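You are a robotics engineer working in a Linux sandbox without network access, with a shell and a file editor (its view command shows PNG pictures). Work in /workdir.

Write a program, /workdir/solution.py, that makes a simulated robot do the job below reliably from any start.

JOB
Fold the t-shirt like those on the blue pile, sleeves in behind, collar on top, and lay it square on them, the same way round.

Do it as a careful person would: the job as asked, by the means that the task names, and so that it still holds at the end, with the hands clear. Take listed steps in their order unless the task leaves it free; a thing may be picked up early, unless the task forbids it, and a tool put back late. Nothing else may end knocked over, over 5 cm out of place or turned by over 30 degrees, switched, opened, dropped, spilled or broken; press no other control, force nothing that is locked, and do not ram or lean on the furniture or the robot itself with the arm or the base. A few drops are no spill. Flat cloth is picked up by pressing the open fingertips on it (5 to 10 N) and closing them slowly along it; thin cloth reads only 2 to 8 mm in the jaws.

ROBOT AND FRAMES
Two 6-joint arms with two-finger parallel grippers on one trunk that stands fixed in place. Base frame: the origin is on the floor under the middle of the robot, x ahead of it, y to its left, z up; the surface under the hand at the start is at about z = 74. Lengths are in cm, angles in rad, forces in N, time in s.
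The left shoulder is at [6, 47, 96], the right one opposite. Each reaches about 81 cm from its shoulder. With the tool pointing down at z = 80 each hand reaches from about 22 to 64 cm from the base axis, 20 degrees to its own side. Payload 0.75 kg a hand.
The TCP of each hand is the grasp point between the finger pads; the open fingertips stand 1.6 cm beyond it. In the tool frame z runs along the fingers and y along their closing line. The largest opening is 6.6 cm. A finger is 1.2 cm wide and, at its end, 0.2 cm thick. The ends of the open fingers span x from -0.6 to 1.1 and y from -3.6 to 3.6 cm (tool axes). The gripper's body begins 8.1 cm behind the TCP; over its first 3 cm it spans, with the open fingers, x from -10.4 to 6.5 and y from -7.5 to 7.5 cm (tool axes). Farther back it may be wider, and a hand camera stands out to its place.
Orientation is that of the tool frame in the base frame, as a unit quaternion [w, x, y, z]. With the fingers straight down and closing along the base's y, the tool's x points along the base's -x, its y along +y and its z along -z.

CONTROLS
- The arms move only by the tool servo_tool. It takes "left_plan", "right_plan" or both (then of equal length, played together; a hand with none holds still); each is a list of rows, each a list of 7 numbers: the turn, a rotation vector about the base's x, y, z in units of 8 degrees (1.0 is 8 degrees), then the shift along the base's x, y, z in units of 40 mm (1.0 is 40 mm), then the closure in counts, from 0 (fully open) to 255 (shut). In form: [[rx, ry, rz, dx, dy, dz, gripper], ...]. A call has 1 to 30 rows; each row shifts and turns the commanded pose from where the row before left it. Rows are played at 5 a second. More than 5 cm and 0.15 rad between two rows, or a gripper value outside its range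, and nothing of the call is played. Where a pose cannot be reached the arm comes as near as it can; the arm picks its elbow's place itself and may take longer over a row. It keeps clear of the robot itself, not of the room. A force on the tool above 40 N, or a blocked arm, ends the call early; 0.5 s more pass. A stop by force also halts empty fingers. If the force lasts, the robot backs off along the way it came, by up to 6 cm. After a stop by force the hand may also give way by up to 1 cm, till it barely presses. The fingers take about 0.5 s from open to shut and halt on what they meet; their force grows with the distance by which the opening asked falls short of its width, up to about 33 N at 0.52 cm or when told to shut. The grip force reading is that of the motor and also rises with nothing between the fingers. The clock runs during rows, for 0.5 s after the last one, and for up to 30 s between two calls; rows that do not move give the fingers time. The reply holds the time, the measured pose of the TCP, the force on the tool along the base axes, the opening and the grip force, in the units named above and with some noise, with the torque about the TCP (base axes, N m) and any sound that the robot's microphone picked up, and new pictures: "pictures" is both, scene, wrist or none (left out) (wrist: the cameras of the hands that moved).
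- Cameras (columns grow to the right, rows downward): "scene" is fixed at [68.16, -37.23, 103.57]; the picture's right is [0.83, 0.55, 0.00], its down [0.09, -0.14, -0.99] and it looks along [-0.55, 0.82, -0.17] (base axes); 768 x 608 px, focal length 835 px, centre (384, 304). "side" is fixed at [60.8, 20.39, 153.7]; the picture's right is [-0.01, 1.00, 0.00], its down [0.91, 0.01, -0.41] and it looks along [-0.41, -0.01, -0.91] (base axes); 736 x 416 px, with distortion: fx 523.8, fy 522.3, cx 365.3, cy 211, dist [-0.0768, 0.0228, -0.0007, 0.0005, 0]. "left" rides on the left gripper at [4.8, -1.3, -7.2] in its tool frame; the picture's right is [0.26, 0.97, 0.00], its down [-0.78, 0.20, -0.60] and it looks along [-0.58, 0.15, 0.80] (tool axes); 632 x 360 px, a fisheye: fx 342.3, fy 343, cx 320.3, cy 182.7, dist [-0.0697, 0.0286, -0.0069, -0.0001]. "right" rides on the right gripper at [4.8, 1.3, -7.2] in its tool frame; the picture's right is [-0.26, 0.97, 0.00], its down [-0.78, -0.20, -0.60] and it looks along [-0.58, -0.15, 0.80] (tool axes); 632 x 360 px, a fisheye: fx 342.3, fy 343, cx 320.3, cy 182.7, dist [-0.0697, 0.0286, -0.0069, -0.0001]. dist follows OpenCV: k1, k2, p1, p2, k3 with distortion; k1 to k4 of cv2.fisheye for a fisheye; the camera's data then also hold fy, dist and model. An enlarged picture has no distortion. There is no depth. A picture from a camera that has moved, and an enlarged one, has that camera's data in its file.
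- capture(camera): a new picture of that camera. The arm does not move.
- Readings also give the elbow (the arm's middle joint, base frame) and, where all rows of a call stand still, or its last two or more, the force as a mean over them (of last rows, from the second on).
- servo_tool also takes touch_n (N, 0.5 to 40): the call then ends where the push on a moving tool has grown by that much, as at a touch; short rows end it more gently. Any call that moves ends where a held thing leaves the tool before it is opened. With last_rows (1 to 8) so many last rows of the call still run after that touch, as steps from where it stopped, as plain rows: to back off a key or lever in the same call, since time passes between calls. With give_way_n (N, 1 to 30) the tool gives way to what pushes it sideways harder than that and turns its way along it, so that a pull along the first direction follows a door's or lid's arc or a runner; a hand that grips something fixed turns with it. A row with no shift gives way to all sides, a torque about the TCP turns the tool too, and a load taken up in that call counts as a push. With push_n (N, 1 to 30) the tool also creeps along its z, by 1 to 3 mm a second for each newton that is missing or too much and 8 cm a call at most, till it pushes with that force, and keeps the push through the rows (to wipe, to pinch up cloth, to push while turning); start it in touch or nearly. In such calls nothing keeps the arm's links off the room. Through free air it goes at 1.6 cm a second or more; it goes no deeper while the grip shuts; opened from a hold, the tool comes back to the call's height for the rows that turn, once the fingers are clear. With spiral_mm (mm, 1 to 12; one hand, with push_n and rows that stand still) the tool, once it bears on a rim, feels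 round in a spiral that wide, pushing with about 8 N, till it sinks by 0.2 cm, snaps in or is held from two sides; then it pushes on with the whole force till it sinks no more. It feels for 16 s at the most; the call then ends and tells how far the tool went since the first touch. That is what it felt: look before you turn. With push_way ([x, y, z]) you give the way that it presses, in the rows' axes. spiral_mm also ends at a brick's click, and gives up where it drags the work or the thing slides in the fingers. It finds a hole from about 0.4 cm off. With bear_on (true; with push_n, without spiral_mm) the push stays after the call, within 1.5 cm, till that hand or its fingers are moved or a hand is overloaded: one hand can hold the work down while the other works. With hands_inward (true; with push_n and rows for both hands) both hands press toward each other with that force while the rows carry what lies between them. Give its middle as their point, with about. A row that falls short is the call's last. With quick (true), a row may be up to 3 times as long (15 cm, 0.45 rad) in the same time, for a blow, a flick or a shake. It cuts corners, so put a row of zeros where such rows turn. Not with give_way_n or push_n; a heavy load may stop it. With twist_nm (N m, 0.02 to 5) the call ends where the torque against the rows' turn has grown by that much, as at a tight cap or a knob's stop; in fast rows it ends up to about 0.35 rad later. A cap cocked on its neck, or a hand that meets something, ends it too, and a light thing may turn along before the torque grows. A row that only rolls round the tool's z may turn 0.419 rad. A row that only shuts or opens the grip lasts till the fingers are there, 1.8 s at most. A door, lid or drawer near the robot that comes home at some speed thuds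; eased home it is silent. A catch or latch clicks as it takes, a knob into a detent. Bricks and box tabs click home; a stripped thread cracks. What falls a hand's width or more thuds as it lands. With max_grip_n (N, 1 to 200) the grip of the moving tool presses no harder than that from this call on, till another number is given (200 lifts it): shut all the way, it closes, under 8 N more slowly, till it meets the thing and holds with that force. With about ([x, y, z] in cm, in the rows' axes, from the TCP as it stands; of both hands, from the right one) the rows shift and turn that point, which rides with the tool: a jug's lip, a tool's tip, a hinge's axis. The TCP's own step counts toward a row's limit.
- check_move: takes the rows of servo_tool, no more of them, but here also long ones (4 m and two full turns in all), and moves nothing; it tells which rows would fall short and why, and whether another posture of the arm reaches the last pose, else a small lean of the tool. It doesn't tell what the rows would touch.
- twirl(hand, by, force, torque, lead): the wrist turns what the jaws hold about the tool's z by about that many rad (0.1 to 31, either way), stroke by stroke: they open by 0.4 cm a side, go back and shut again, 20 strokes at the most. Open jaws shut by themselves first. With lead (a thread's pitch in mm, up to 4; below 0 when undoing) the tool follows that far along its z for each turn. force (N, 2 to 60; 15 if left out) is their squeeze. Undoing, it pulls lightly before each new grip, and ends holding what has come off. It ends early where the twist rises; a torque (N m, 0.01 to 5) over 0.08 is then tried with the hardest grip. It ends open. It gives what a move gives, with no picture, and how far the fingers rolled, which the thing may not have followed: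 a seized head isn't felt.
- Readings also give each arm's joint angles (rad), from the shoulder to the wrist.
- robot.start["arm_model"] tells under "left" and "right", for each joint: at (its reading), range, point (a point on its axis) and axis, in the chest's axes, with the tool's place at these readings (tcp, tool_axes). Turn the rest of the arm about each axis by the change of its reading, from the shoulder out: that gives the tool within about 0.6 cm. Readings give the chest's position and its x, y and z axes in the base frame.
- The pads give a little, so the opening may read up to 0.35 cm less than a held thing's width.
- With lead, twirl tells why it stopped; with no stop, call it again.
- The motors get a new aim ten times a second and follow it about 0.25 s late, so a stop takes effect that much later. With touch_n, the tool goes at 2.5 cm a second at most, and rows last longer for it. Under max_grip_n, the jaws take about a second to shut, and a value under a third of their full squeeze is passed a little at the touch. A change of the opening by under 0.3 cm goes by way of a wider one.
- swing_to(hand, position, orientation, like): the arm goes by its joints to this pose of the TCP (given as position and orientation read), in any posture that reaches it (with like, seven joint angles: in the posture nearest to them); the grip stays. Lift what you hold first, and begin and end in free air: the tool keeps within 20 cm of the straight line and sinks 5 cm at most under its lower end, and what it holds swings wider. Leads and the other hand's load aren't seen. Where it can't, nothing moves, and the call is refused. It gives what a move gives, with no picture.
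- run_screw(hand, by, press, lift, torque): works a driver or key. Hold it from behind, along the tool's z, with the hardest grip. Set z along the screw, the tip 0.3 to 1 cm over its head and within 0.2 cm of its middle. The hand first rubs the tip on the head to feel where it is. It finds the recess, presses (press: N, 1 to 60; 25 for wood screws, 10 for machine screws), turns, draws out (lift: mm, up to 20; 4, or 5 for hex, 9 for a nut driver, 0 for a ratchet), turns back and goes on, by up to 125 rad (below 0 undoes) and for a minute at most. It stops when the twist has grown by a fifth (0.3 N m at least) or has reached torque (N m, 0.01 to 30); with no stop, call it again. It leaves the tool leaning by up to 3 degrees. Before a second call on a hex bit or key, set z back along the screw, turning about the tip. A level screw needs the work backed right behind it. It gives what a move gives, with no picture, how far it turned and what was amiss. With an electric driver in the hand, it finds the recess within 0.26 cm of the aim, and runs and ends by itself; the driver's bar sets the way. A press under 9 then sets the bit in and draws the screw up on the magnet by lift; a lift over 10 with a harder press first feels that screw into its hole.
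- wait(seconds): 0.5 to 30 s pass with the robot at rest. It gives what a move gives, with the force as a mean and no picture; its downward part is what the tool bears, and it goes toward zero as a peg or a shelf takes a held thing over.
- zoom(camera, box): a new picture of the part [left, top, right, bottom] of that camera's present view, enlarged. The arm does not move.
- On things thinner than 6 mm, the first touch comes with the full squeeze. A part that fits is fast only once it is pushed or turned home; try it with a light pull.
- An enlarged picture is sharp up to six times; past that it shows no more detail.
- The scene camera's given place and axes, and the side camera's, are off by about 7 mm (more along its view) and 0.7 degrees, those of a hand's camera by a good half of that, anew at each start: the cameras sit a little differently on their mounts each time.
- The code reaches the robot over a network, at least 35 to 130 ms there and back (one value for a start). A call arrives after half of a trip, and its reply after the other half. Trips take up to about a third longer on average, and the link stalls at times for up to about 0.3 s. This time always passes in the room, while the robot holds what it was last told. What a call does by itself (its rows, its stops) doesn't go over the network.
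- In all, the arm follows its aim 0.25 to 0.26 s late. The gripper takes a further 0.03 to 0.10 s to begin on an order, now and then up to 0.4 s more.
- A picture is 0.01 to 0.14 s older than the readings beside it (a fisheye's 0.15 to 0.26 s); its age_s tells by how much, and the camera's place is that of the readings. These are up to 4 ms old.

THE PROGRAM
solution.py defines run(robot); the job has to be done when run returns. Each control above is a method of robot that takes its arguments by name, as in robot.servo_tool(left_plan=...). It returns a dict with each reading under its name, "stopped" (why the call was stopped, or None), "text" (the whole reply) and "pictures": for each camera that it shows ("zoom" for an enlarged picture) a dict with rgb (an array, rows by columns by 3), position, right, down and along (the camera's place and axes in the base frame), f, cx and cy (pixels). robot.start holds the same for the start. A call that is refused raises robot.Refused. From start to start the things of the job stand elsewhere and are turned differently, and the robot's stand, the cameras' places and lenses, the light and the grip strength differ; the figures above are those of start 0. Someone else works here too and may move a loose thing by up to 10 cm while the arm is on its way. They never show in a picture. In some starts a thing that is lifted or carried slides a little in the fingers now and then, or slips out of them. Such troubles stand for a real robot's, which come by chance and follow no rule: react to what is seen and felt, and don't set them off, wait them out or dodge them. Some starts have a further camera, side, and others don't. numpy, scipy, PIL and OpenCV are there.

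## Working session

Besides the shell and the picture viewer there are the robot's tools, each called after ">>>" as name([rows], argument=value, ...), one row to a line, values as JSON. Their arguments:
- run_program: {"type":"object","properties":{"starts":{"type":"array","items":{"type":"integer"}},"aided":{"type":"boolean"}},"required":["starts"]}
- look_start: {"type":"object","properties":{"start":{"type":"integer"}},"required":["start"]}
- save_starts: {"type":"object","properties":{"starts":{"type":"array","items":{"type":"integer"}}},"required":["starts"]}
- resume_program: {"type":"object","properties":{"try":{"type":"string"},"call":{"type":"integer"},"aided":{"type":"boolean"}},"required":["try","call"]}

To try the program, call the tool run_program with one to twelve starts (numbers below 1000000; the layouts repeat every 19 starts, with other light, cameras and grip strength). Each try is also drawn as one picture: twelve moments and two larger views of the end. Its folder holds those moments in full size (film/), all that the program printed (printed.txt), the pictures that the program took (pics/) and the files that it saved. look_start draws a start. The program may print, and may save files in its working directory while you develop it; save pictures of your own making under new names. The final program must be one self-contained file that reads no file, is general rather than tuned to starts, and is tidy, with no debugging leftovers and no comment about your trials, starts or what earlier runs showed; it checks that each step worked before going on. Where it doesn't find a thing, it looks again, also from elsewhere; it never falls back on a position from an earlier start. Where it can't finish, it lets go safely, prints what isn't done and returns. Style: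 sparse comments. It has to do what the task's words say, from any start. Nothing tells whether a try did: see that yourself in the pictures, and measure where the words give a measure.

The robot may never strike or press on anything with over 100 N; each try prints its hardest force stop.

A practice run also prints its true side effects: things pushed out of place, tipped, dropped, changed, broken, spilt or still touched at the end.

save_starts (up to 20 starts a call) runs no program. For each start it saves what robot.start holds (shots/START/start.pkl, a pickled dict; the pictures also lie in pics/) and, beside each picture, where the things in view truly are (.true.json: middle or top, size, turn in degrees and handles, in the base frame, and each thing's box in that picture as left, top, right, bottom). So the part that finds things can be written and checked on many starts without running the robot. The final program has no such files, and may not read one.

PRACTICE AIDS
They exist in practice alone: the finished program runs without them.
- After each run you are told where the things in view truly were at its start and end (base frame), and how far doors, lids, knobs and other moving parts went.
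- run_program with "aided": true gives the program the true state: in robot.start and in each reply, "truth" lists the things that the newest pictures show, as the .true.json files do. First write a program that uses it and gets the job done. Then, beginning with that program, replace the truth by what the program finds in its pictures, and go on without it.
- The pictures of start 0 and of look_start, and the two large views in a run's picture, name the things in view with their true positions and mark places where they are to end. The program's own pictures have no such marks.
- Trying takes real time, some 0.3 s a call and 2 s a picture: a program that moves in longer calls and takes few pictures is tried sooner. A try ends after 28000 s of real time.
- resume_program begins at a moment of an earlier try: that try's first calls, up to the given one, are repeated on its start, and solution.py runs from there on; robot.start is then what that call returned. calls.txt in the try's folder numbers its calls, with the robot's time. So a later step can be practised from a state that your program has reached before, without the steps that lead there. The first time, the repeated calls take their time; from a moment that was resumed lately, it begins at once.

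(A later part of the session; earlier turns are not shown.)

View /tmp/packet.png

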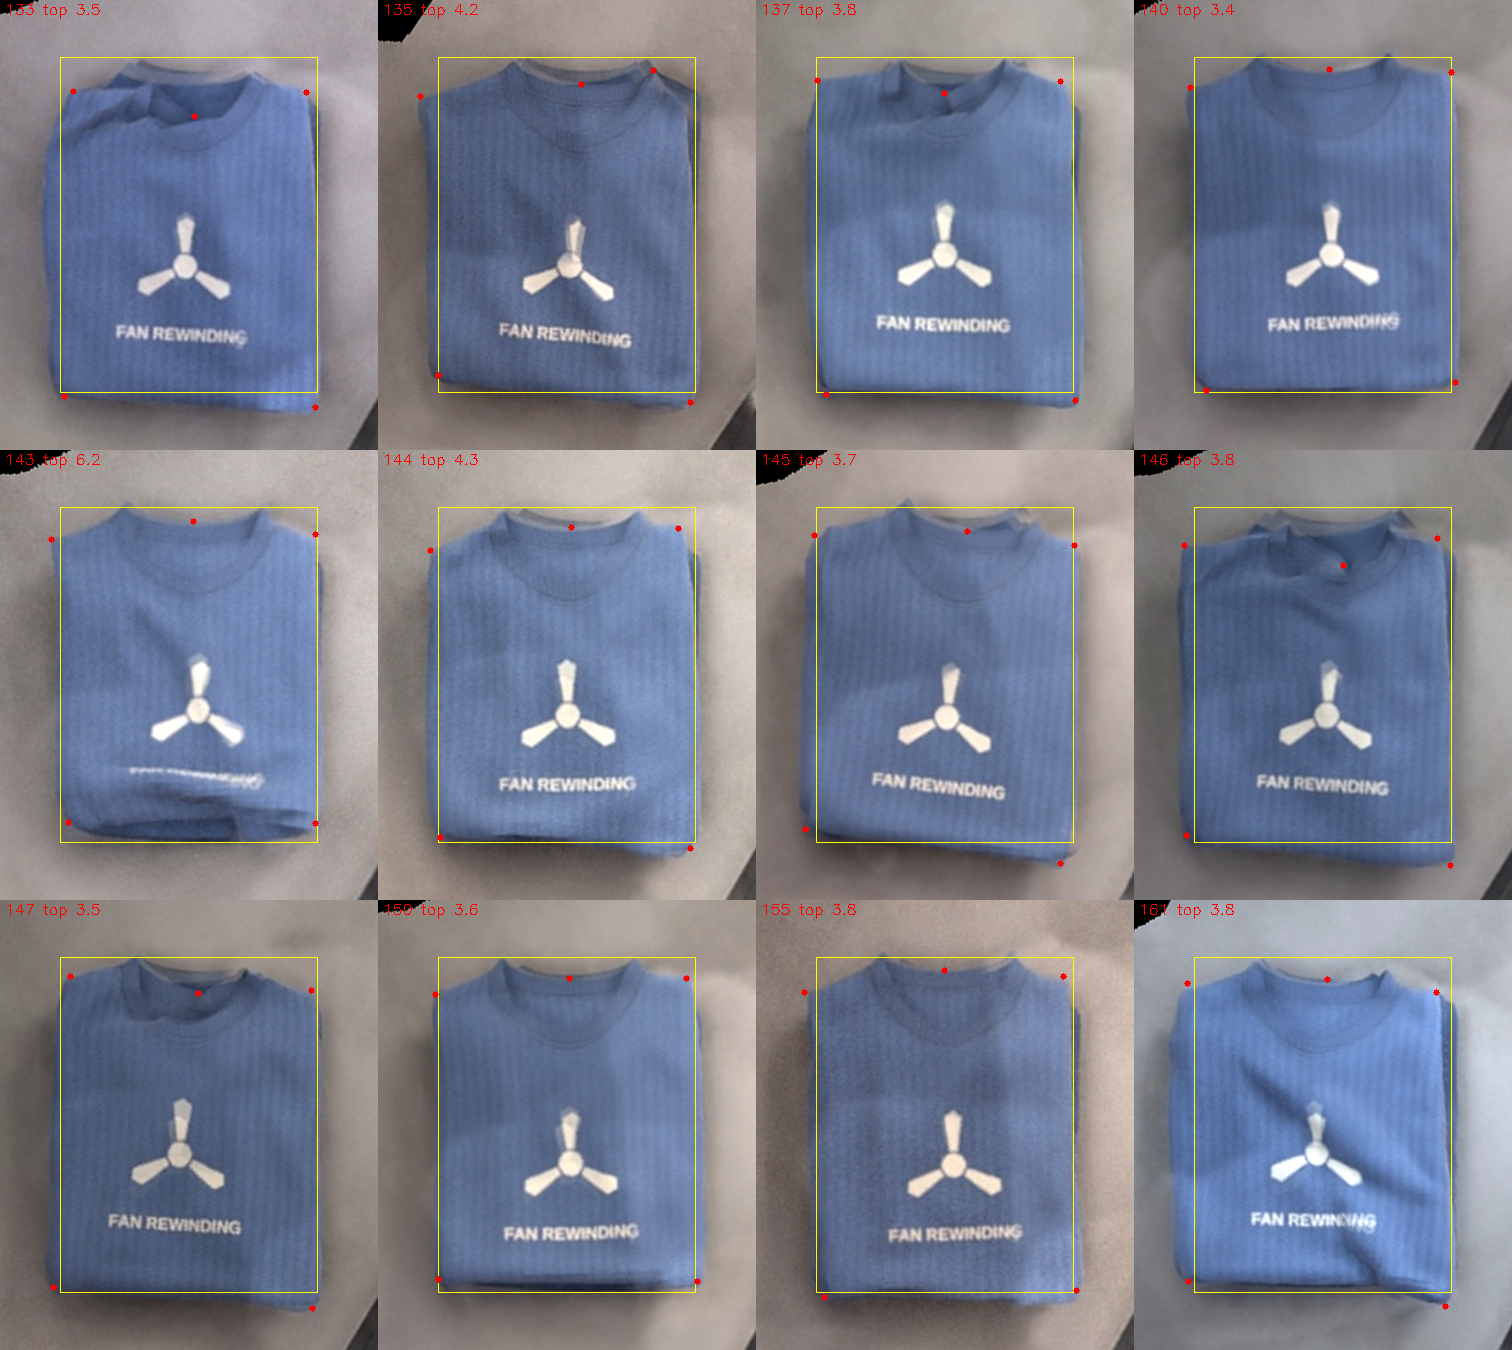

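```bash
cd /workdir && ls && wc -l src/*.py && cat src/a_core.py src/b_eye.py
```

```text
dev
old
pics
runs
shots
solution.py
src
start0
  242 src/a_core.py
  254 src/b_eye.py
  180 src/c_shape.py
  150 src/d_hands.py
  306 src/e_job.py
 1132 total
"""Fold the t-shirt and lay it on the blue pile.

Points on the table are complex numbers x + iy in cm; angles are in degrees.
A pose is [x, y, z of the fingertips, yaw, lean x, lean y, opening].
"""
import contextlib
import itertools

import cv2
import numpy as np
from scipy import ndimage
from scipy.spatial.transform import Rotation as Rot

HANDS = ("left", "right")
OTHER = {"left": "right", "right": "left"}
TABLE = 74.0
OPEN = 6.6
TIP = 1.6
DOWN = Rot.from_matrix(np.diag([-1.0, 1.0, -1.0]))
UP = np.array([0.0, 0.0, 1.0])


class Trouble(Exception):
    pass


def way(angle):
    return np.exp(1j * np.radians(angle))


def angle(c):
    return np.degrees(np.angle(c))


def unit(c):
    return c / abs(c)


def dot(a, b):
    return (a * np.conj(b)).real


def flat(p):
    return complex(p[0], p[1])


def patch(low, high):
    return np.add.outer(np.linspace(low.real, high.real, 7), 1j * np.linspace(low.imag, high.imag, 7)).ravel()


def raised(at, height):
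    return np.stack([at.real, at.imag, np.full(at.shape, TABLE + height)], -1)


def pose(at, height, yaw, lean=0j, opening=0.0):
    return np.array([at.real, at.imag, TABLE + height, yaw, lean.real, lean.imag, opening])


def shifted(q, by=0j, up=0.0, opening=None):
    q = q + [by.real, by.imag, up, 0, 0, 0, 0]
    if opening is not None:
        q[6] = opening
    return q


def attitude(q):
    lean = Rot.from_rotvec(np.stack([q[..., 5], -q[..., 4], 0 * q[..., 4]], -1), degrees=True)
    return lean * Rot.from_rotvec(q[..., 3:4] * UP, degrees=True) * DOWN


def pose_of(tip, turn, yaw_near, opening):
    z = turn.apply(UP)
    lean = unit(flat(z) + 1e-9) * np.degrees(np.arccos(np.clip(-z[2], -1, 1)))
    q = pose(flat(tip), tip[2] - TABLE, yaw_near, lean, opening)
    q[3] -= (attitude(q).inv() * turn).as_rotvec(degrees=True)[2]
    return q


class Arm:
    """Geometry of one arm, and the fitted difference between its readings and its true pose."""

    SPREAD = np.repeat([2.5, 0.3, 0.25, 0.4, 0.35], [6, 6, 3, 3, 3])
    BODY = np.array([(-10.4, 0, -9.7), (6.5, 0, -9.7), (0, 7.5, -9.7), (0, -7.5, -9.7)])

    def __init__(self, start, hand):
        model = start["arm_model"][hand]
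        points = np.array(model["point"])
        self.shoulder = points[1] + start["chest position"]
        self.foot = flat(self.shoulder)
        self.upper = np.linalg.norm(points[3] - points[1])
        self.fore = np.linalg.norm(points[5] - points[3])
        self.hand = np.linalg.norm(model["tcp"] - points[5]) + TIP
        self.errors = np.zeros(len(self.SPREAD))

    def links(self, q):
        tool = attitude(q).as_matrix()
        wrist = q[:3] - self.hand * tool[:, 2]
        d = wrist - self.shoulder
        span = np.linalg.norm(d)
        bend = (self.upper ** 2 + span ** 2 - self.fore ** 2) / (2 * self.upper * span)
        stoop = np.arctan2(abs(flat(d)), d[2]) - np.arccos(min(bend, 1.0))
        out = unit(flat(d)) * np.sin(stoop)
        elbow = self.shoulder + self.upper * np.array([out.real, out.imag, np.cos(stoop)])
        fore = (wrist - elbow) / np.linalg.norm(wrist - elbow)
        across = np.array([-d[1], d[0], 0]) / abs(flat(d))
        hinge = np.cross(fore, tool[:, 2])
        axes = np.array([UP, across, across, fore, hinge / np.linalg.norm(hinge), tool[:, 2]])
        return elbow, wrist, axes, tool

    def balls(self, q):
        """Centres and radii that cover the forearm and the gripper."""
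        elbow, wrist, _, tool = self.links(q)
        gripper = q[:3] + np.array([(0, 0, -4), (0, 0, -11), (0, 0, -17), (-9, 0, -14)]) @ tool.T
        return zip(np.vstack([np.linspace(elbow, wrist, 8), gripper]), [6] * 9 + [9, 7, 6])

    def reaches(self, q):
        elbow, wrist, axes, tool = self.links(q)
        return (np.linalg.norm(wrist - self.shoulder) < self.upper + self.fore - 0.9 - (q[2] - TABLE) / 50
                and elbow[2] > self.shoulder[2] + 5.2
                and -0.5 < axes[3] @ axes[5] < 0.975
                and axes[4] @ axes[1] > 0.2
                and axes[4] @ tool[:, 1] > -0.985
                and max(q[2], TABLE) + (self.BODY @ tool[2]).min() > TABLE + 1.2)

    def leaning(self, at, height, yaw, opening=0.0, toward=None, least=0.0, most=100.0, bias=0j):
        """The most upright command that brings the fingertips to the point."""
        toward = unit(at - self.foot) if toward is None else toward
        yaw = np.clip(yaw, *(angle(at - self.foot) + np.array([-161, 161])))
        for lean in np.arange(least, most, 3.0):
            q = pose(at, height, yaw, bias + toward * lean, opening)
            if self.reaches(q) and self.reaches(self.aimed(q)):
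                return self.aimed(q)
        raise Trouble("a place that is needed lies out of reach")

    def eased(self, q):
        """The command, leaning further out if it has to."""
        out = unit(flat(q) - self.foot)
        more = (q + [0, 0, 0, 0, lean * out.real, lean * out.imag, 0] for lean in range(0, 40, 2))
        return next(filter(self.reaches, more), q)

    def level(self, at, height, yaw, opening, least=0.0):
        """Like leaning, with both fingertips at one height and room to press; the yaw yields as far as it must."""
        outward = angle(at - self.foot)
        for most in (32, 38, 47):
            for turn in np.linspace(yaw, outward + 160 * round((yaw - outward) / 200), 12):
                with contextlib.suppress(Trouble):
                    toward = way(turn) * np.sign(dot(way(turn), at - self.foot))
                    return shifted(self.leaning(at, height - 1.5, turn, opening, toward, least, most), up=1.5)
        raise Trouble("a place that is needed lies out of reach")

    def error_basis(self, q):
        """Maps the error terms to a turn (degrees) about the fingertips and a shift (cm)."""
        elbow, wrist, axes, tool = self.links(q)
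        pivots = np.array([self.shoulder, self.shoulder, elbow, wrist, wrist, wrist])
        basis = np.zeros((6, len(self.SPREAD)))
        basis[:3, :6] = basis[:3, 6:12] = axes.T
        basis[3:, 6:12] = np.radians(np.cross(axes, q[:3] - pivots)).T
        basis[3:, 12:15] = np.eye(3)
        basis[:3, 15:18] = basis[3:, 18:] = tool
        return basis

    def aimed(self, q):
        """What to ask for so that the fingers truly get to q."""
        error = self.error_basis(q)[:, :15] @ self.errors[:15]
        return pose_of(q[:3] - error[3:], Rot.from_rotvec(-error[:3], degrees=True) * attitude(q), q[3], q[6])


class Rig:
    """Moves the hands through absolute poses."""

    def __init__(self, robot):
        self.robot = robot
        self.reply = robot.start
        self.arm = {h: Arm(robot.start, h) for h in HANDS}
        self.goal = {h: np.zeros(7) for h in HANDS}
        self.goal = {h: self.read(h) for h in HANDS}
        for q in self.goal.values():
            q[3:6] *= np.abs(q[3:6]).max() > 3

    def read(self, hand):
        w, *xyz = self.reply[hand + "_orientation"]
        turn = Rot.from_quat([*xyz, w])
        tip = self.reply[hand + "_position"] + turn.apply(TIP * UP)
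        return pose_of(tip, turn, self.goal[hand][3], self.reply[hand + "_opening"])

    def force(self, hand):
        return np.array(self.reply.get(hand + "_mean force") or self.reply[hand + "_contact_force"])

    @staticmethod
    def rows(track):
        turns = attitude(track)
        return np.c_[(turns[1:] * turns[:-1].inv()).as_rotvec(degrees=True) / 8,
                     np.diff(track[:, :3] - turns.apply(TIP * UP), axis=0) / 4,
                     np.clip(255 * (1 - track[1:, 6] / OPEN), 0, 255)]

    def tracks(self, paths, step, twist, least, pause):
        tracks = {h: self.goal[h][None] for h in paths}
        for stops in zip(*(np.atleast_2d(p) for p in paths.values())):
            count = least
            while True:
                legs = {h: np.linspace(tracks[h][-1], q, count + 1) for h, q in zip(paths, stops)}
                rows = np.vstack([self.rows(leg) for leg in legs.values()])
                excess = max(np.linalg.norm(rows[:, :3], axis=1).max() * 8 / twist,
                             np.linalg.norm(rows[:, 3:6], axis=1).max() * 4 / step)
                if excess <= 1:
                    break
                count = max(count + 1, int(count * excess))
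            tracks = {h: np.vstack([tracks[h], legs[h][1:]]) for h in paths}
        return {h: np.vstack([t] + [t[-1]] * pause) for h, t in tracks.items()}

    def move(self, paths, step=4.5, least=1, pause=0, **options):
        """Plays the paths together; False if the robot ended the move early."""
        if step > 5:
            options["quick"] = True
        tracks = self.tracks(paths, step, 18 if step > 5 else 8.4, least, pause)
        for first in range(0, len(next(iter(tracks.values()))) - 1, 30):
            parts = {h: t[first:first + 31] for h, t in tracks.items()}
            self.reply = self.robot.servo_tool(**{h + "_plan": self.rows(t).tolist() for h, t in parts.items()},
                                               **options)
            if self.reply["stopped"] or "out of reach" in self.reply["text"]:
                for h, t in parts.items():
                    self.resume_from(h, t)
                return False
            self.goal.update({h: t[-1] for h, t in parts.items()})
        return True

    def resume_from(self, hand, track):
        fine = np.vstack([np.linspace(a, b, 8) for a, b in zip(track, track[1:])])
        now = self.read(hand)
        gap = np.linalg.norm(fine[:, :3] - now[:3], axis=1) + 15 * (attitude(fine) * attitude(now).inv()).magnitude()
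        self.goal[hand] = fine[gap.argmin()]
        if gap.min() > 1.8:
            self.goal[hand][:6] = self.read(hand)[:6]

    def go(self, paths, **options):
        """Like move, but goes on past a row that fell short, and gives up at a stop."""
        paths = {h: np.atleast_2d(p) for h, p in paths.items()}
        while all(map(len, paths.values())) and not self.move(paths, **options):
            if self.reply["stopped"]:
                raise Trouble("a move was stopped: " + self.reply["stopped"])
            passed = sum(np.linalg.norm(p[:, :3] - self.goal[h][:3], axis=1) for h, p in paths.items()).argmin()
            paths = {h: p[passed + 1:] for h, p in paths.items()}


class Grid:
    """A top view of the table."""

    def __init__(self, low=8 - 76j, high=90 + 66j, scale=5):
        self.low, self.scale = low, scale
        self.cells = np.add.outer(np.arange(low.real, high.real, 1 / scale), 1j * np.arange(low.imag, high.imag, 1 / scale))

    def place(self, pixels):
        pixels = np.reshape(pixels, (-1, 2))
        return self.low + (pixels[:, 1] + 1j * pixels[:, 0]) / self.scale

    def value(self, image, at):
        at = (np.asarray(at) - self.low) * self.scale
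        return image[np.clip(np.rint(at.real).astype(int), 0, image.shape[0] - 1),
                     np.clip(np.rint(at.imag).astype(int), 0, image.shape[1] - 1)]


GRID = Grid()


def disc(size):
    return cv2.getStructuringElement(cv2.MORPH_ELLIPSE, (size, size))


class View:
    """One picture of a hand's fisheye camera, taken with open fingers."""

    FINGERS = ([(-20, 238), (205, 138), (236, 165), (212, 370), (-20, 370)],
               [(422, 84), (660, 108), (660, 370), (508, 370), (422, 135)])

    def __init__(self, picture, hand, arms, poses):
        self.picture, self.hand, self.arm = picture, hand, arms[hand]
        self.pose, self.tip = poses[hand], poses[hand][:3]
        self.basis = self.arm.error_basis(poses[hand])
        self.own_error = np.zeros(6)
        self.settle()
        self.clear = np.ones(picture["rgb"].shape[:2], np.uint8)
        for finger in self.FINGERS:
            finger = np.array(finger)
            if hand == "left":
                finger[:, 0] = 2 * picture["cx"] - finger[:, 0]
            cv2.fillPoly(self.clear, [finger], 0)
            cv2.polylines(self.clear, [finger], True, 0, 19)
        for centre, radius in arms[OTHER[hand]].balls(poses[OTHER[hand]]):
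            u, v = self.pixels(centre)
            size = picture["f"] * radius / np.linalg.norm(centre - self.place)
            cv2.circle(self.clear, (int(u), int(v)), int(1.15 * size) + 9, 0, -1)

    def settle(self):
        error = self.basis @ self.arm.errors + self.own_error
        turn = Rot.from_rotvec(error[:3], degrees=True)
        self.axes = turn.apply([self.picture[k] for k in ("right", "down", "along")])
        self.place = self.tip + turn.apply(self.picture["position"] - self.tip) + error[3:]

    def bent(self, theta):
        k, t2 = self.picture["dist"].tolist(), theta * theta
        return theta * (1 + t2 * (k[0] + t2 * (k[1] + t2 * (k[2] + t2 * k[3]))))

    def pixels(self, points):
        p = self.picture
        x, y, z = np.moveaxis(((points - self.place) @ self.axes.T).astype(np.float32), -1, 0)
        r = np.sqrt(x * x + y * y) + 1e-6
        theta = np.arctan2(r, z)
        gain = self.bent(theta) / r
        return np.where(theta < 1.1, p["f"] * x * gain + p["cx"] - 0.5, -5000), p["fy"] * y * gain + p["cy"] - 0.5

    def from_above(self, height):
        """The picture laid on the level plane at that height, and where it is of use."""
        u, v = self.pixels(raised(GRID.cells, height))
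        u, v = u.astype(np.float32), v.astype(np.float32)
        steep = np.abs(GRID.cells - flat(self.place)) < 1.6 * (self.place[2] - TABLE - height)
        return (cv2.remap(self.picture["rgb"], u, v, cv2.INTER_CUBIC, borderMode=cv2.BORDER_REPLICATE),
                (cv2.remap(self.clear, u, v, cv2.INTER_NEAREST) > 0) & steep)

    def moved(self, arms, poses):
        """The view that this camera would have with the hands in those poses."""
        turn = attitude(poses[self.hand]) * attitude(self.pose).inv()
        axes = {k: turn.apply(self.picture[k]) for k in ("right", "down", "along")}
        place = poses[self.hand][:3] + turn.apply(self.picture["position"] - self.tip)
        return View({**self.picture, **axes, "position": place}, self.hand, arms, poses)

    def worth(self, at, height):
        """How well each point is seen: 0 if hidden, and most from straight above."""
        u, v = (np.float32(p)[None] for p in self.pixels(raised(at, height)))
        slant = np.abs(at - flat(self.place)) / (self.place[2] - TABLE - height)
        return cv2.remap(self.clear, u, v, cv2.INTER_NEAREST)[0] * np.maximum(1.5 - slant, 0)

    def rays(self, at, height):
        return (raised(at, height) - self.place) @ self.axes.T

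    def hits(self, rays, height):
        """Where the rays meet the plane, their slope, and how that changes with the view's six errors."""
        d = rays @ self.axes
        slope = d[:, :2] / d[:, 2:]
        points = self.place + d / d[:, 2:] * (TABLE + height - self.place[2])[:, None]
        motion = np.concatenate([np.radians(np.cross(np.eye(3), (points - self.tip)[:, None])),
                                 np.broadcast_to(np.eye(3), (len(d), 3, 3))], 1)
        change = motion[:, :, :2] - motion[:, :, 2:] * slope[:, None]
        return points[:, :2], slope, change.transpose(0, 2, 1)


def blueness(rgb):
    rgb = cv2.GaussianBlur(rgb.astype(np.float32), (0, 0), 0.8)
    return (rgb[..., 2] - rgb[..., 0]) / (rgb[..., 2] + rgb[..., 0] + 8)


BLUE = 0.14


def texture(rgb, seen):
    grey = np.log(rgb.astype(np.float32).mean(-1) + 5)
    both = np.dstack([grey, blueness(rgb)]) * seen[..., None]
    weight = seen.astype(np.float32)

    def smooth(sigma):
        return cv2.GaussianBlur(both, (0, 0), sigma) / (cv2.GaussianBlur(weight, (0, 0), sigma)[..., None] + 1e-4)

    return (smooth(0.8) - smooth(5)) * weight[..., None]


def near_cloth(rgb, seen, margin):
    cloth = cv2.morphologyEx(((blueness(rgb) > BLUE) & seen).astype(np.uint8), cv2.MORPH_OPEN, disc(5))
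    return cv2.dilate(cloth, np.ones((13, 13))) & cv2.erode(seen.astype(np.uint8), np.ones((margin, margin)), borderValue=0)


def rough_matches(views):
    """Pairs of views with the table points that look alike in both, however far off the views are."""
    sift = cv2.SIFT_create(400, contrastThreshold=0.012)
    found = []
    for view in views:
        rgb, seen = view.from_above(0.4)
        keys, marks = sift.detectAndCompute(np.ascontiguousarray(rgb[..., 0]), near_cloth(rgb, seen, 9))
        found.append((GRID.place([k.pt for k in keys]), way(np.array([k.angle for k in keys])), marks))
    for (i, (a, turn_a, marks_a)), (j, (b, turn_b, marks_b)) in itertools.combinations(enumerate(found), 2):
        if min(len(a), len(b)) < 5:
            continue
        cost = (marks_a ** 2).sum(1)[:, None] + (marks_b ** 2).sum(1) - 2 * marks_a @ marks_b.T
        cost[(np.abs(a[:, None] - b) > 18) | (dot(turn_a[:, None], turn_b) < 0.85)] = 3e5
        two = np.partition(cost, 1, axis=1)
        good = (two[:, 0] < 0.6 * two[:, 1]) & (two[:, 0] < 9e4)
        a, b = a[good], b[cost.argmin(1)[good]]
        agree = (np.abs((a - b)[:, None] - (a - b)) < 0.5 + 0.25 * np.abs(a[:, None] - a)).sum(1)
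        good = (agree >= 5) & (agree > 0.6 * len(a))
        if good.sum() >= 4:
            yield i, j, a[good], b[good]


def fine_matches(views, half=11, search=9):
    found = []
    for view in views:
        rgb, seen = view.from_above(0.4)
        image, usable = texture(rgb, seen), near_cloth(rgb, seen, 2 * half + 3)
        edge = half + search + 1
        usable[:edge] = usable[-edge:] = usable[:, :edge] = usable[:, -edge:] = 0
        corners = cv2.goodFeaturesToTrack(image[..., 0] - image[..., 1], 70, 0.004, 12, mask=usable, blockSize=9)
        found.append((image, usable, [] if corners is None else corners.reshape(-1, 2).astype(int)))
    for (i, (first, _, corners)), (j, (second, usable, _)) in itertools.combinations(enumerate(found), 2):
        pairs = []
        for u, v in corners:
            if not usable[v, u]:
                continue
            wide = half + search
            score = cv2.matchTemplate(second[v - wide:v + wide + 1, u - wide:u + wide + 1],
                                      first[v - half:v + half + 1, u - half:u + half + 1], cv2.TM_CCOEFF_NORMED)
            _, best, _, (x, y) = cv2.minMaxLoc(score)
            if best < 0.75 or min(x, y) == 0 or max(x, y) == 2 * search:
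                continue
            s = score[y - 1:y + 2, x - 1:x + 2]
            mixed = (s[0, 2] + s[2, 0] - s[0, 0] - s[2, 2]) / 4
            curve = np.array([[2 * best - s[1, 0] - s[1, 2], mixed], [mixed, 2 * best - s[0, 1] - s[2, 1]]])
            if np.linalg.eigvalsh(curve)[0] > 0.015:
                peak = np.linalg.solve(curve, [(s[1, 2] - s[1, 0]) / 2, (s[2, 1] - s[0, 1]) / 2])
                pairs.append([(u, v), peak + (u + x - search, v + y - search)])
        if len(pairs) >= 3:
            pairs = np.array(pairs)
            yield i, j, GRID.place(pairs[:, 0]), GRID.place(pairs[:, 1])


def adjust(views, matches, heights, fit_arms):
    """Robust least squares on the arms' and the views' errors, so that matched rays meet."""
    count = len(Arm.SPREAD)
    spread = np.r_[Arm.SPREAD, Arm.SPREAD, np.tile(np.repeat([0.25, 0.12], 3), len(views))]
    x = np.concatenate([next(v.arm.errors for v in views if v.hand == h) if fit_arms else np.zeros(count) for h in HANDS]
                       + [v.own_error for v in views])
    lifts = []
    for n, view in enumerate(views):
        lift = np.zeros((6, len(x)))
        lift[:, 2 * count + 6 * n:][:, :6] = np.eye(6)
        lift[:, count * HANDS.index(view.hand):][:, :count] = view.basis * fit_arms
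        lifts.append(lift)
    pairs = [(i, j, views[i].rays(a, 0.4), views[j].rays(b, 0.4), *heights((a + b) / 2)) for i, j, a, b in matches]
    miss = np.array([np.inf])
    for noise in (3, 1.5, 0.7, 0.35, 0.2, 0.12, 0.1, 0.1):
        normal, slope, misses = np.diag(spread ** -2.0), x / spread ** 2, []
        for i, j, rays_a, rays_b, height, doubt in pairs:
            (a, slant_a, move_a), (b, slant_b, move_b) = views[i].hits(rays_a, height), views[j].hits(rays_b, height)
            parallax = (slant_a - slant_b) * doubt[:, None]
            weight = np.linalg.inv(noise ** 2 * np.eye(2) + parallax[:, :, None] * parallax[:, None])
            size = np.einsum("ni,nij,nj->n", a - b, weight, a - b)
            weight /= (1 + size / 2)[:, None, None]
            move, lift = np.concatenate([move_a, -move_b], 2), np.vstack([lifts[i], lifts[j]])
            weighted = (weight @ move).reshape(-1, 12)
            normal += lift.T @ (weighted.T @ move.reshape(-1, 12)) @ lift
            slope += lift.T @ (weighted.T @ (a - b).ravel())
            misses.append(np.sqrt(size) * noise)
        x = x - np.linalg.solve(normal, slope)
        for n, view in enumerate(views):
            if fit_arms:
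                view.arm.errors = x[count * HANDS.index(view.hand):][:count]
            view.own_error = x[2 * count + 6 * n:][:6]
            view.settle()
        miss = np.concatenate(misses + [[np.inf]])
    return int((miss < 0.2).sum())


class Map:
    """The views merged into one top view."""

    def __init__(self, views, height=0.5):
        total, weights = 0, 1e-20
        for view in views:
            rgb, seen = view.from_above(height)
            slant = np.abs(GRID.cells - flat(view.place)) / (view.place[2] - TABLE)
            inside = np.minimum(cv2.distanceTransform(seen.astype(np.uint8), cv2.DIST_L2, 3) / 12, 1)
            weight = (inside ** 3 / (1 + slant ** 2) ** 10).astype(np.float32)
            total, weights = total + rgb * weight[..., None], weights + weight
        self.rgb = total / weights[..., None]
        self.seen = weights > 1e-15
        self.blue = cv2.morphologyEx((blueness(self.rgb) > BLUE).astype(np.uint8), cv2.MORPH_OPEN, disc(3))

    def blobs(self):
        labels, _ = ndimage.label(ndimage.binary_fill_holes(self.blue))
        areas = np.bincount(labels.ravel())[1:] / GRID.scale ** 2
        return [labels == n + 1 for n in np.argsort(-areas) if areas[n] > 300]


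def calibrate(views):
    def anywhere(at):
        return np.full(len(at), 0.4), np.full(len(at), 1.5)

    adjust(views, rough_matches(views), anywhere, True)
    top = Map(views)
    blobs = top.blobs()
    if not blobs:
        return 0
    shirt = cv2.dilate(blobs[0].astype(np.uint8), disc(15))
    printed = cv2.dilate((blobs[0] & (top.blue == 0)).astype(np.uint8), disc(9))

    def heights(at):
        return np.full(len(at), 0.35), np.where(GRID.value(printed, at), 0.2, np.where(GRID.value(shirt, at), 1.0, 30))

    return adjust(views, fine_matches(views), heights, True)
```

```bash
cd /workdir && cat src/c_shape.py src/d_hands.py
```

```text
class Garment:
    """A blue patch with a print. Its own coordinates run from the emblem toward the collar (real) and leftward."""

    PRINT, SEARCH = (Grid(-reach * (1 + 1j), reach * (1 + 1j)).cells for reach in (11, 30))

    def __init__(self, top, blob, guess=None):
        self.top, self.cells = top, GRID.cells[blob]
        inner = cv2.erode(blob.astype(np.uint8), disc(11)) > 0
        tint, light = blueness(top.rgb), top.rgb[..., 0]
        pale = np.clip(1 - tint / np.median(tint[blob]), 0, 1) * inner * (light > 1.2 * np.median(light[blob]))
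        self.plain = inner & (cv2.dilate((pale > 0.4).astype(np.uint8), disc(9)) == 0)
        self.emblem, self.up = self.match_print(pale, *guess) if guess else self.read_print(pale > 0.4)
        self.origin = self.emblem
        self.print = GRID.value(pale, self.at(self.PRINT))

    @staticmethod
    def read_print(ink):
        """The emblem is the largest mark, and a line of words runs below it."""
        labels = ndimage.label(cv2.dilate(ink.astype(np.uint8), disc(5)))[0] * ink
        if labels.max() < 2:
            raise Trouble("the print of a shirt is not to be seen")
        largest = labels == np.bincount(labels[ink]).argmax()
        emblem = GRID.cells[largest].mean()
        words = GRID.cells[ink & ~largest & (np.abs(GRID.cells - emblem) < 14)]
        if len(words) < 25 or largest.sum() < 150:
            raise Trouble("the print of a shirt is not to be seen")
        up = 1j * np.sqrt(unit(((words - words.mean()) ** 2).sum()))
        return emblem, up * np.sign(dot(up, emblem - words.mean()))

    def match_print(self, pale, pattern, emblem, up):
        """Finds a known print near the place and the direction that are expected."""
        pattern = np.float32((pattern - pattern.mean()) / (pattern.var() * pattern.size))
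        found = []
        for turned in up * way(np.arange(-36, 37, 1.5)):
            score = cv2.matchTemplate(np.float32(GRID.value(pale, emblem + self.SEARCH * turned)), pattern, cv2.TM_CCORR)
            peak = np.unravel_index(score.argmax(), score.shape)
            found.append((score[peak], emblem + (self.SEARCH[peak] - self.PRINT[0, 0]) * turned, turned))
        score, emblem, up = np.mean(sorted(found, key=lambda f: f[0])[-2:], 0)
        self.score = score.real
        if score.real < 0.4:
            raise Trouble("the print of a shirt is not to be seen")
        return emblem, unit(up)

    def at(self, own):
        return self.origin + own * self.up

    def own(self, at):
        return (at - self.origin) / self.up

    def rim(self, start, toward):
        """The last cloth on a line, in own coordinates."""
        p = (self.own(self.cells) - start) / toward
        return start + toward * p.real[np.abs(p.imag) < 0.4].max(initial=-99)

    def extent(self, toward):
        return np.quantile(dot(self.own(self.cells), toward), 0.9995)

    def collar(self, side):
        """The point where the collar meets the shoulder."""
        own = self.own(self.cells)
        own = own[np.abs(dot(own, side) - 8.5) < 5]
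        if own.real.max(initial=0) < 15:
            raise Trouble("the collar is not to be seen")
        return own[dot(own, 1 + 0.1 * side).argsort()[-12:]].mean()

    def shoulder(self, side, out):
        """The shoulder's edge, that far to the side of the collar."""
        return self.rim(1j * self.collar(side).imag + out * side, 1)

    def creases(self):
        grey = cv2.GaussianBlur(np.log(self.top.rgb.mean(-1) + 5), (0, 0), 1.2)
        labels, _ = ndimage.label((np.hypot(*np.gradient(grey)) > 0.035) & self.plain, np.ones((3, 3)))
        return self.own(GRID.cells[(labels > 0) & (np.bincount(labels.ravel()) >= 30)[labels]])

    def flap_tip(self, side):
        """The innermost corner of a sleeve that lies over the chest, or None."""
        edges = self.creases()
        edges = edges[(np.abs(edges.real - 3) < 9) & (np.abs(dot(edges, side) - 8) < 8)]
        if len(edges) < 100:
            return None
        return edges[dot(edges, side) < np.quantile(dot(edges, side), 0.03) + 3.8].mean()

    def squared(self):
        """Puts the origin in the middle of the outline."""
        stations = np.linspace(-self.extent(-1) + 4, self.extent(1) - 8, 15)
        left, right = (np.median([self.rim(a, side).imag for a in stations]) for side in (1j, -1j))
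        self.length, self.width = self.extent(1) + self.extent(-1), left - right
        self.origin = self.at(complex(self.extent(1) - self.length / 2, (left + right) / 2))
        return self

    def halved(self):
        """For a shirt folded across: lays the axis through the collar, and notes how the fold runs to it."""
        neck = self.at((self.collar(1j) + self.collar(-1j)) / 2)
        self.up = unit(neck - self.emblem)
        fold = np.array([self.rim(1j * left, -1) for left in range(-14, 15, 2)])
        self.skew, self.below = np.median(angle((fold[7:] - fold[:-7]) / 1j)), -np.median(fold.real)
        self.up *= way(self.skew / 2)
        self.origin = neck - abs(neck - self.emblem) * self.up
        return self


class Eye:
    """Looks at the table with the hand cameras. A stand is (bearing, distance, height, roll, lean) from the shoulder."""

    TOUR = [((-38, 42, 30, 0, 0), (45, 42, 30, 0, 0)),
            ((-22, 52, 26, -75, 10), (32, 52, 26, 75, 10)),
            ((-20, 58, 32, -150, 30), (42, 58, 32, 150, 30)),
            ((-42, 50, 28, 75, 10), (52, 40, 28, -60, 15))]
    SURVEY = [((-45, 48, 44, 150, 25), (25, 32, 44, -150, 20)),
              ((-35, 28, 44, 150, 25), (45, 48, 44, -150, 25)),
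              ((-10, 52, 44, 140, 30), (25, 58, 44, -150, 40)),
              ((-30, 58, 44, 140, 40), (-5, 46, 44, -150, 30))]
    GLANCES = (range(-18, 19, 6), range(26, 60, 4), (34, 44), (-150, -100, 100, 150), (22, 38))

    def __init__(self, rig):
        self.rig = rig
        self.views, self.latest = [], {}

    def stand(self, hand, bearing, distance, height, roll, lean):
        return pose(self.rig.arm[hand].foot + distance * way(bearing), height, bearing + roll, lean * way(bearing), OPEN)

    def shoot(self, goals):
        if not self.rig.move(goals, step=8, pause=2):
            self.rig.move({h: self.rig.goal[h] for h in goals}, pause=2)
        poses = {h: self.rig.read(h) for h in HANDS}
        for h in goals:
            self.latest[h] = View(self.rig.robot.capture(camera=h)["pictures"][h], h, self.rig.arm, poses)
        return [self.latest[h] for h in goals]

    def visit(self, stands, aside):
        change = np.array([4, -3, 0, 0, 0]) * aside
        return [v for pair in stands for v in self.shoot({h: self.stand(h, *(s + change)) for h, s in zip(HANDS, pair)})]

    def learn(self):
        """Fits the errors of the arms to views of the shirt from many sides."""
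        for aside in range(3):
            close, self.views = self.visit(self.TOUR, aside), self.visit(self.SURVEY, aside)
            if calibrate(close + self.views) > 60:
                return
        raise Trouble("no shirt is to be seen")

    def glance(self, hand, places, height):
        """One hand takes as few pictures as show all the places."""
        arms, other = self.rig.arm, self.rig.read(OTHER[hand])
        bearing, balls = angle(places.mean() - arms[hand].foot), list(arms[OTHER[hand]].balls(other))
        stands = [self.stand(hand, bearing + turn, *rest) for turn, *rest in itertools.product(*self.GLANCES)]
        stands = [q for q in stands if abs(flat(q) - places.mean()) < 30 and arms[hand].reaches(q)
                  and all(np.linalg.norm(q[:3] + 8 * UP - centre) > radius + 16 for centre, radius in balls)]
        if not stands:
            raise Trouble("there is no room to look")
        worth = np.array([self.latest[hand].moved(arms, {hand: q, OTHER[hand]: other}).worth(places, height) for q in stands])
        self.views, best = [], np.zeros(len(places))
        while not self.views or len(self.views) < 3 and worth[:, best == 0].any():
            rolls = np.abs([q[3] - self.rig.goal[hand][3] for q in stands])
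            n = (np.maximum(worth, best).mean(1) - rolls / 6000).argmax()
            best = np.maximum(worth[n], best)
            self.views += self.shoot({hand: stands[n]})

    def find(self, read, hand=None, places=None, height=0.5):
        """Looks with one hand at the places, or with both at the table, and again from elsewhere if reading fails."""
        for aside in range(3):
            if hand:
                self.glance(hand, places + 0.4 * aside * (places - places.mean()), height)
            else:
                self.views = self.visit(self.SURVEY, aside)
            with contextlib.suppress(Trouble):
                return read()
        return read()

    def garment(self, low, high, within=True, guess=None):
        """The largest printed patch, whose edge rises from low to high."""
        top = Map(self.views, high)
        top.blue &= within
        foot = ndimage.binary_fill_holes(Map(self.views, low).blue) if high > low else True
        for blob in top.blobs():
            with contextlib.suppress(Trouble):
                return Garment(top, blob & foot, guess)
        raise Trouble("no shirt is to be seen")


class Hands:
    """Pinches cloth, carries it and lets it go."""

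    def __init__(self, rig):
        self.rig = rig

    def beside(self, hand, by=0j, up=0.0, opening=None):
        return self.rig.arm[hand].eased(shifted(self.rig.goal[hand], by, up, opening))

    def nudge(self, hands, by=0j, up=0.0, opening=None, **options):
        self.rig.move({h: self.beside(h, by, up, opening) for h in hands}, **options)

    def above(self, hand, q, height):
        at = flat(q) - min(height / 4, 4) * unit(flat(q) - self.rig.arm[hand].foot) * (q[0] > 33)
        return self.rig.arm[hand].leaning(at, height, q[3], q[6], least=0.7 * abs(flat(q[4:])))

    def approach(self, poses, gap):
        self.rig.go({h: self.above(h, q, 24) for h, q in poses.items()}, step=7)
        self.rig.go({h: [self.rig.arm[h].eased(shifted(q, up=up)) for up in (gap + 2, gap)] for h, q in poses.items()})

    def settle(self, poses):
        """Moves to the poses, allowing for how far the hands now trail their commands."""
        lag = {h: np.r_[self.rig.read(h)[:3] - self.rig.goal[h][:3], 0, 0, 0, 0] for h in poses}
        self.rig.move({h: q - lag[h] for h, q in poses.items()}, step=2)

    def press(self, poses, force):
        self.approach(poses, 3.5)
        idle = {h: self.rig.force(h)[2] for h in poses}
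        self.settle({h: shifted(q, up=-force / 14) for h, q in poses.items()})
        for _ in range(3):
            lack = {h: force - self.rig.force(h)[2] + idle[h] for h in poses}
            deeper = {h: shifted(self.rig.goal[h], up=-min(n / 9, 0.8)) for h, n in lack.items() if n > 0.3 * force + 0.5}
            if not deeper:
                break
            self.rig.move(deeper)

    def on_cloth(self, hand, at, yaw, opening, height=0.2, least=0.0):
        q = self.rig.arm[hand].level(at, height, yaw, opening, least)
        return shifted(q, up=0.9 * np.sin(np.radians(abs(flat(q[4:])))))

    def shut(self, hands):
        self.nudge(hands, up=-0.1, opening=0, least=5, pause=1)

    def held(self, hand):
        return self.rig.reply[hand + "_opening"]

    def pinch(self, poses, force, thickness, inward):
        """A hand that gets too little tries again, deeper and a step inward. Returns how far each has stepped."""
        self.press(poses, force)
        self.shut(poses)
        stepped = dict.fromkeys(poses, 0j)
        for _ in range(2):
            thin = [h for h in poses if self.held(h) < thickness]
            if thin:
                self.rig.move({h: [shifted(self.rig.goal[h], share * inward[h], up, min(poses[h][6] + 0.6, OPEN))
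                                   for share, up in ((0, 2), (1, 3), (1, -0.5))] for h in thin}, least=2)
                self.shut(thin)
                stepped.update({h: stepped[h] + inward[h] for h in thin})
        if min(map(self.held, poses)) < thickness / 2:
            raise Trouble("the fingers did not catch the shirt")
        return stepped

    def drag(self, hand, shift, height=1.5):
        """Draws the cloth along the table, yielding to the arm's side as far as it must. Returns the shift made."""
        arm, start = self.rig.arm[hand], self.rig.goal[hand]
        for made in shift + 1j * np.sign(arm.foot.imag) * np.arange(0, 15, 0.5):
            try:
                q = arm.leaning(flat(start) + made, height, start[3], most=43)
            except Trouble:
                continue
            self.rig.go({hand: q}, step=3)
            self.check_hold([hand])
            return made
        return 0j

    def feel_table(self, hand, q):
        """By how much the command has to be raised for the fingertips to hover just over the table."""
        self.approach({hand: q}, 3.5)
        self.settle({hand: shifted(q, up=1)})
        idle = self.rig.force(hand)[2]
        for _ in range(8):
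            self.nudge([hand], up=-0.25)
            if self.rig.force(hand)[2] > idle + 4:
                break
        return np.clip(self.rig.goal[hand][2] + 0.65 - q[2], -0.5, 0.4)

    def glide(self, hand, path):
        """Pushes along the table, rising a little on the way outward, where friction would jam the arm."""
        floor, foot = self.feel_table(hand, path[0]), self.rig.arm[hand].foot
        outward = np.maximum(np.diff([abs(flat(q) - foot) for q in path], prepend=np.inf), 0).cumsum()
        path = [shifted(q, up=floor + 0.8 * out / max(outward[-1], 10)) for q, out in zip(path, outward)]
        with contextlib.suppress(Trouble):
            self.rig.go({hand: [shifted(path[0], up=1.5)] + path}, step=2)

    def check_hold(self, hands):
        if min(map(self.held, hands)) < 0.05:
            raise Trouble("the shirt slipped out of a hand")

    def rise(self, hands, by=0j):
        self.rig.move({h: [self.beside(h, by, 4), self.above(h, shifted(self.rig.goal[h], by), 22)] for h in hands})

    def let_go(self):
        """Lowers whatever is held, opens the fingers and lifts them clear."""
        busy = {h: q for h, q in self.rig.goal.items() if q[6] < 1 or q[2] < TABLE + 15}
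        high = {h: self.rig.arm[h].leaning(flat(q), 12, q[3]) for h, q in busy.items() if q[2] > TABLE + 15}
        if high:
            self.rig.move(high, step=3)
        if busy:
            self.nudge(busy, up=1, opening=4, least=3)
            self.rise(busy)

    def bar(self, hold, middle, heading, height, tilt):
        """Both hands' commands for a station, which is drawn in a little if an arm falls short of it."""
        for _ in range(8):
            poses = []
            try:
                for hand, side in zip(HANDS, (0.5, -0.5)):
                    arm, at = self.rig.arm[hand], middle + side * hold.span * way(heading)
                    poses.append(arm.leaning(at, height + side * tilt, heading + hold.twist[hand], least=min(height / 2, 18),
                                             bias=hold.shy * (hand == "right") * way(heading)))
                return poses
            except Trouble:
                middle += unit(arm.foot - at) * np.sign(abs(arm.foot - at) - 30)
        raise Trouble("a place that is needed lies out of reach")

    def carry(self, hold, stations, **options):
        """Both hands go through the stations as if joined by a bar.

        A station is the bar's middle, its heading from right to left, its height and by how much the left end is higher.
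        """
        path = []
        for station in np.array(stations, complex):
            count = int(np.linalg.norm(np.abs(station - hold.station) * [1, 0.3, 1, 1]) / 12) + 2
            path += [self.bar(hold, s[0], *s[1:].real) for s in np.linspace(hold.station, station, count)[1:]]
            hold.station = station
        self.rig.go(dict(zip(HANDS, zip(*path))), **options)
        self.check_hold(HANDS)


class Hold:
    """How the hands stand to each other while they hold the shirt taut. The right one leans back from the left by shy."""

    def __init__(self, rig, span, shy=0.0):
        left, right = (flat(rig.read(h)) for h in HANDS)
        heading = 90 + angle((left - right) / 1j)
        self.span, self.shy = span, shy
        self.station = np.array([(left + right) / 2, heading, 0.5, 0])
        self.twist = {h: rig.goal[h][3] - heading for h in HANDS}
```

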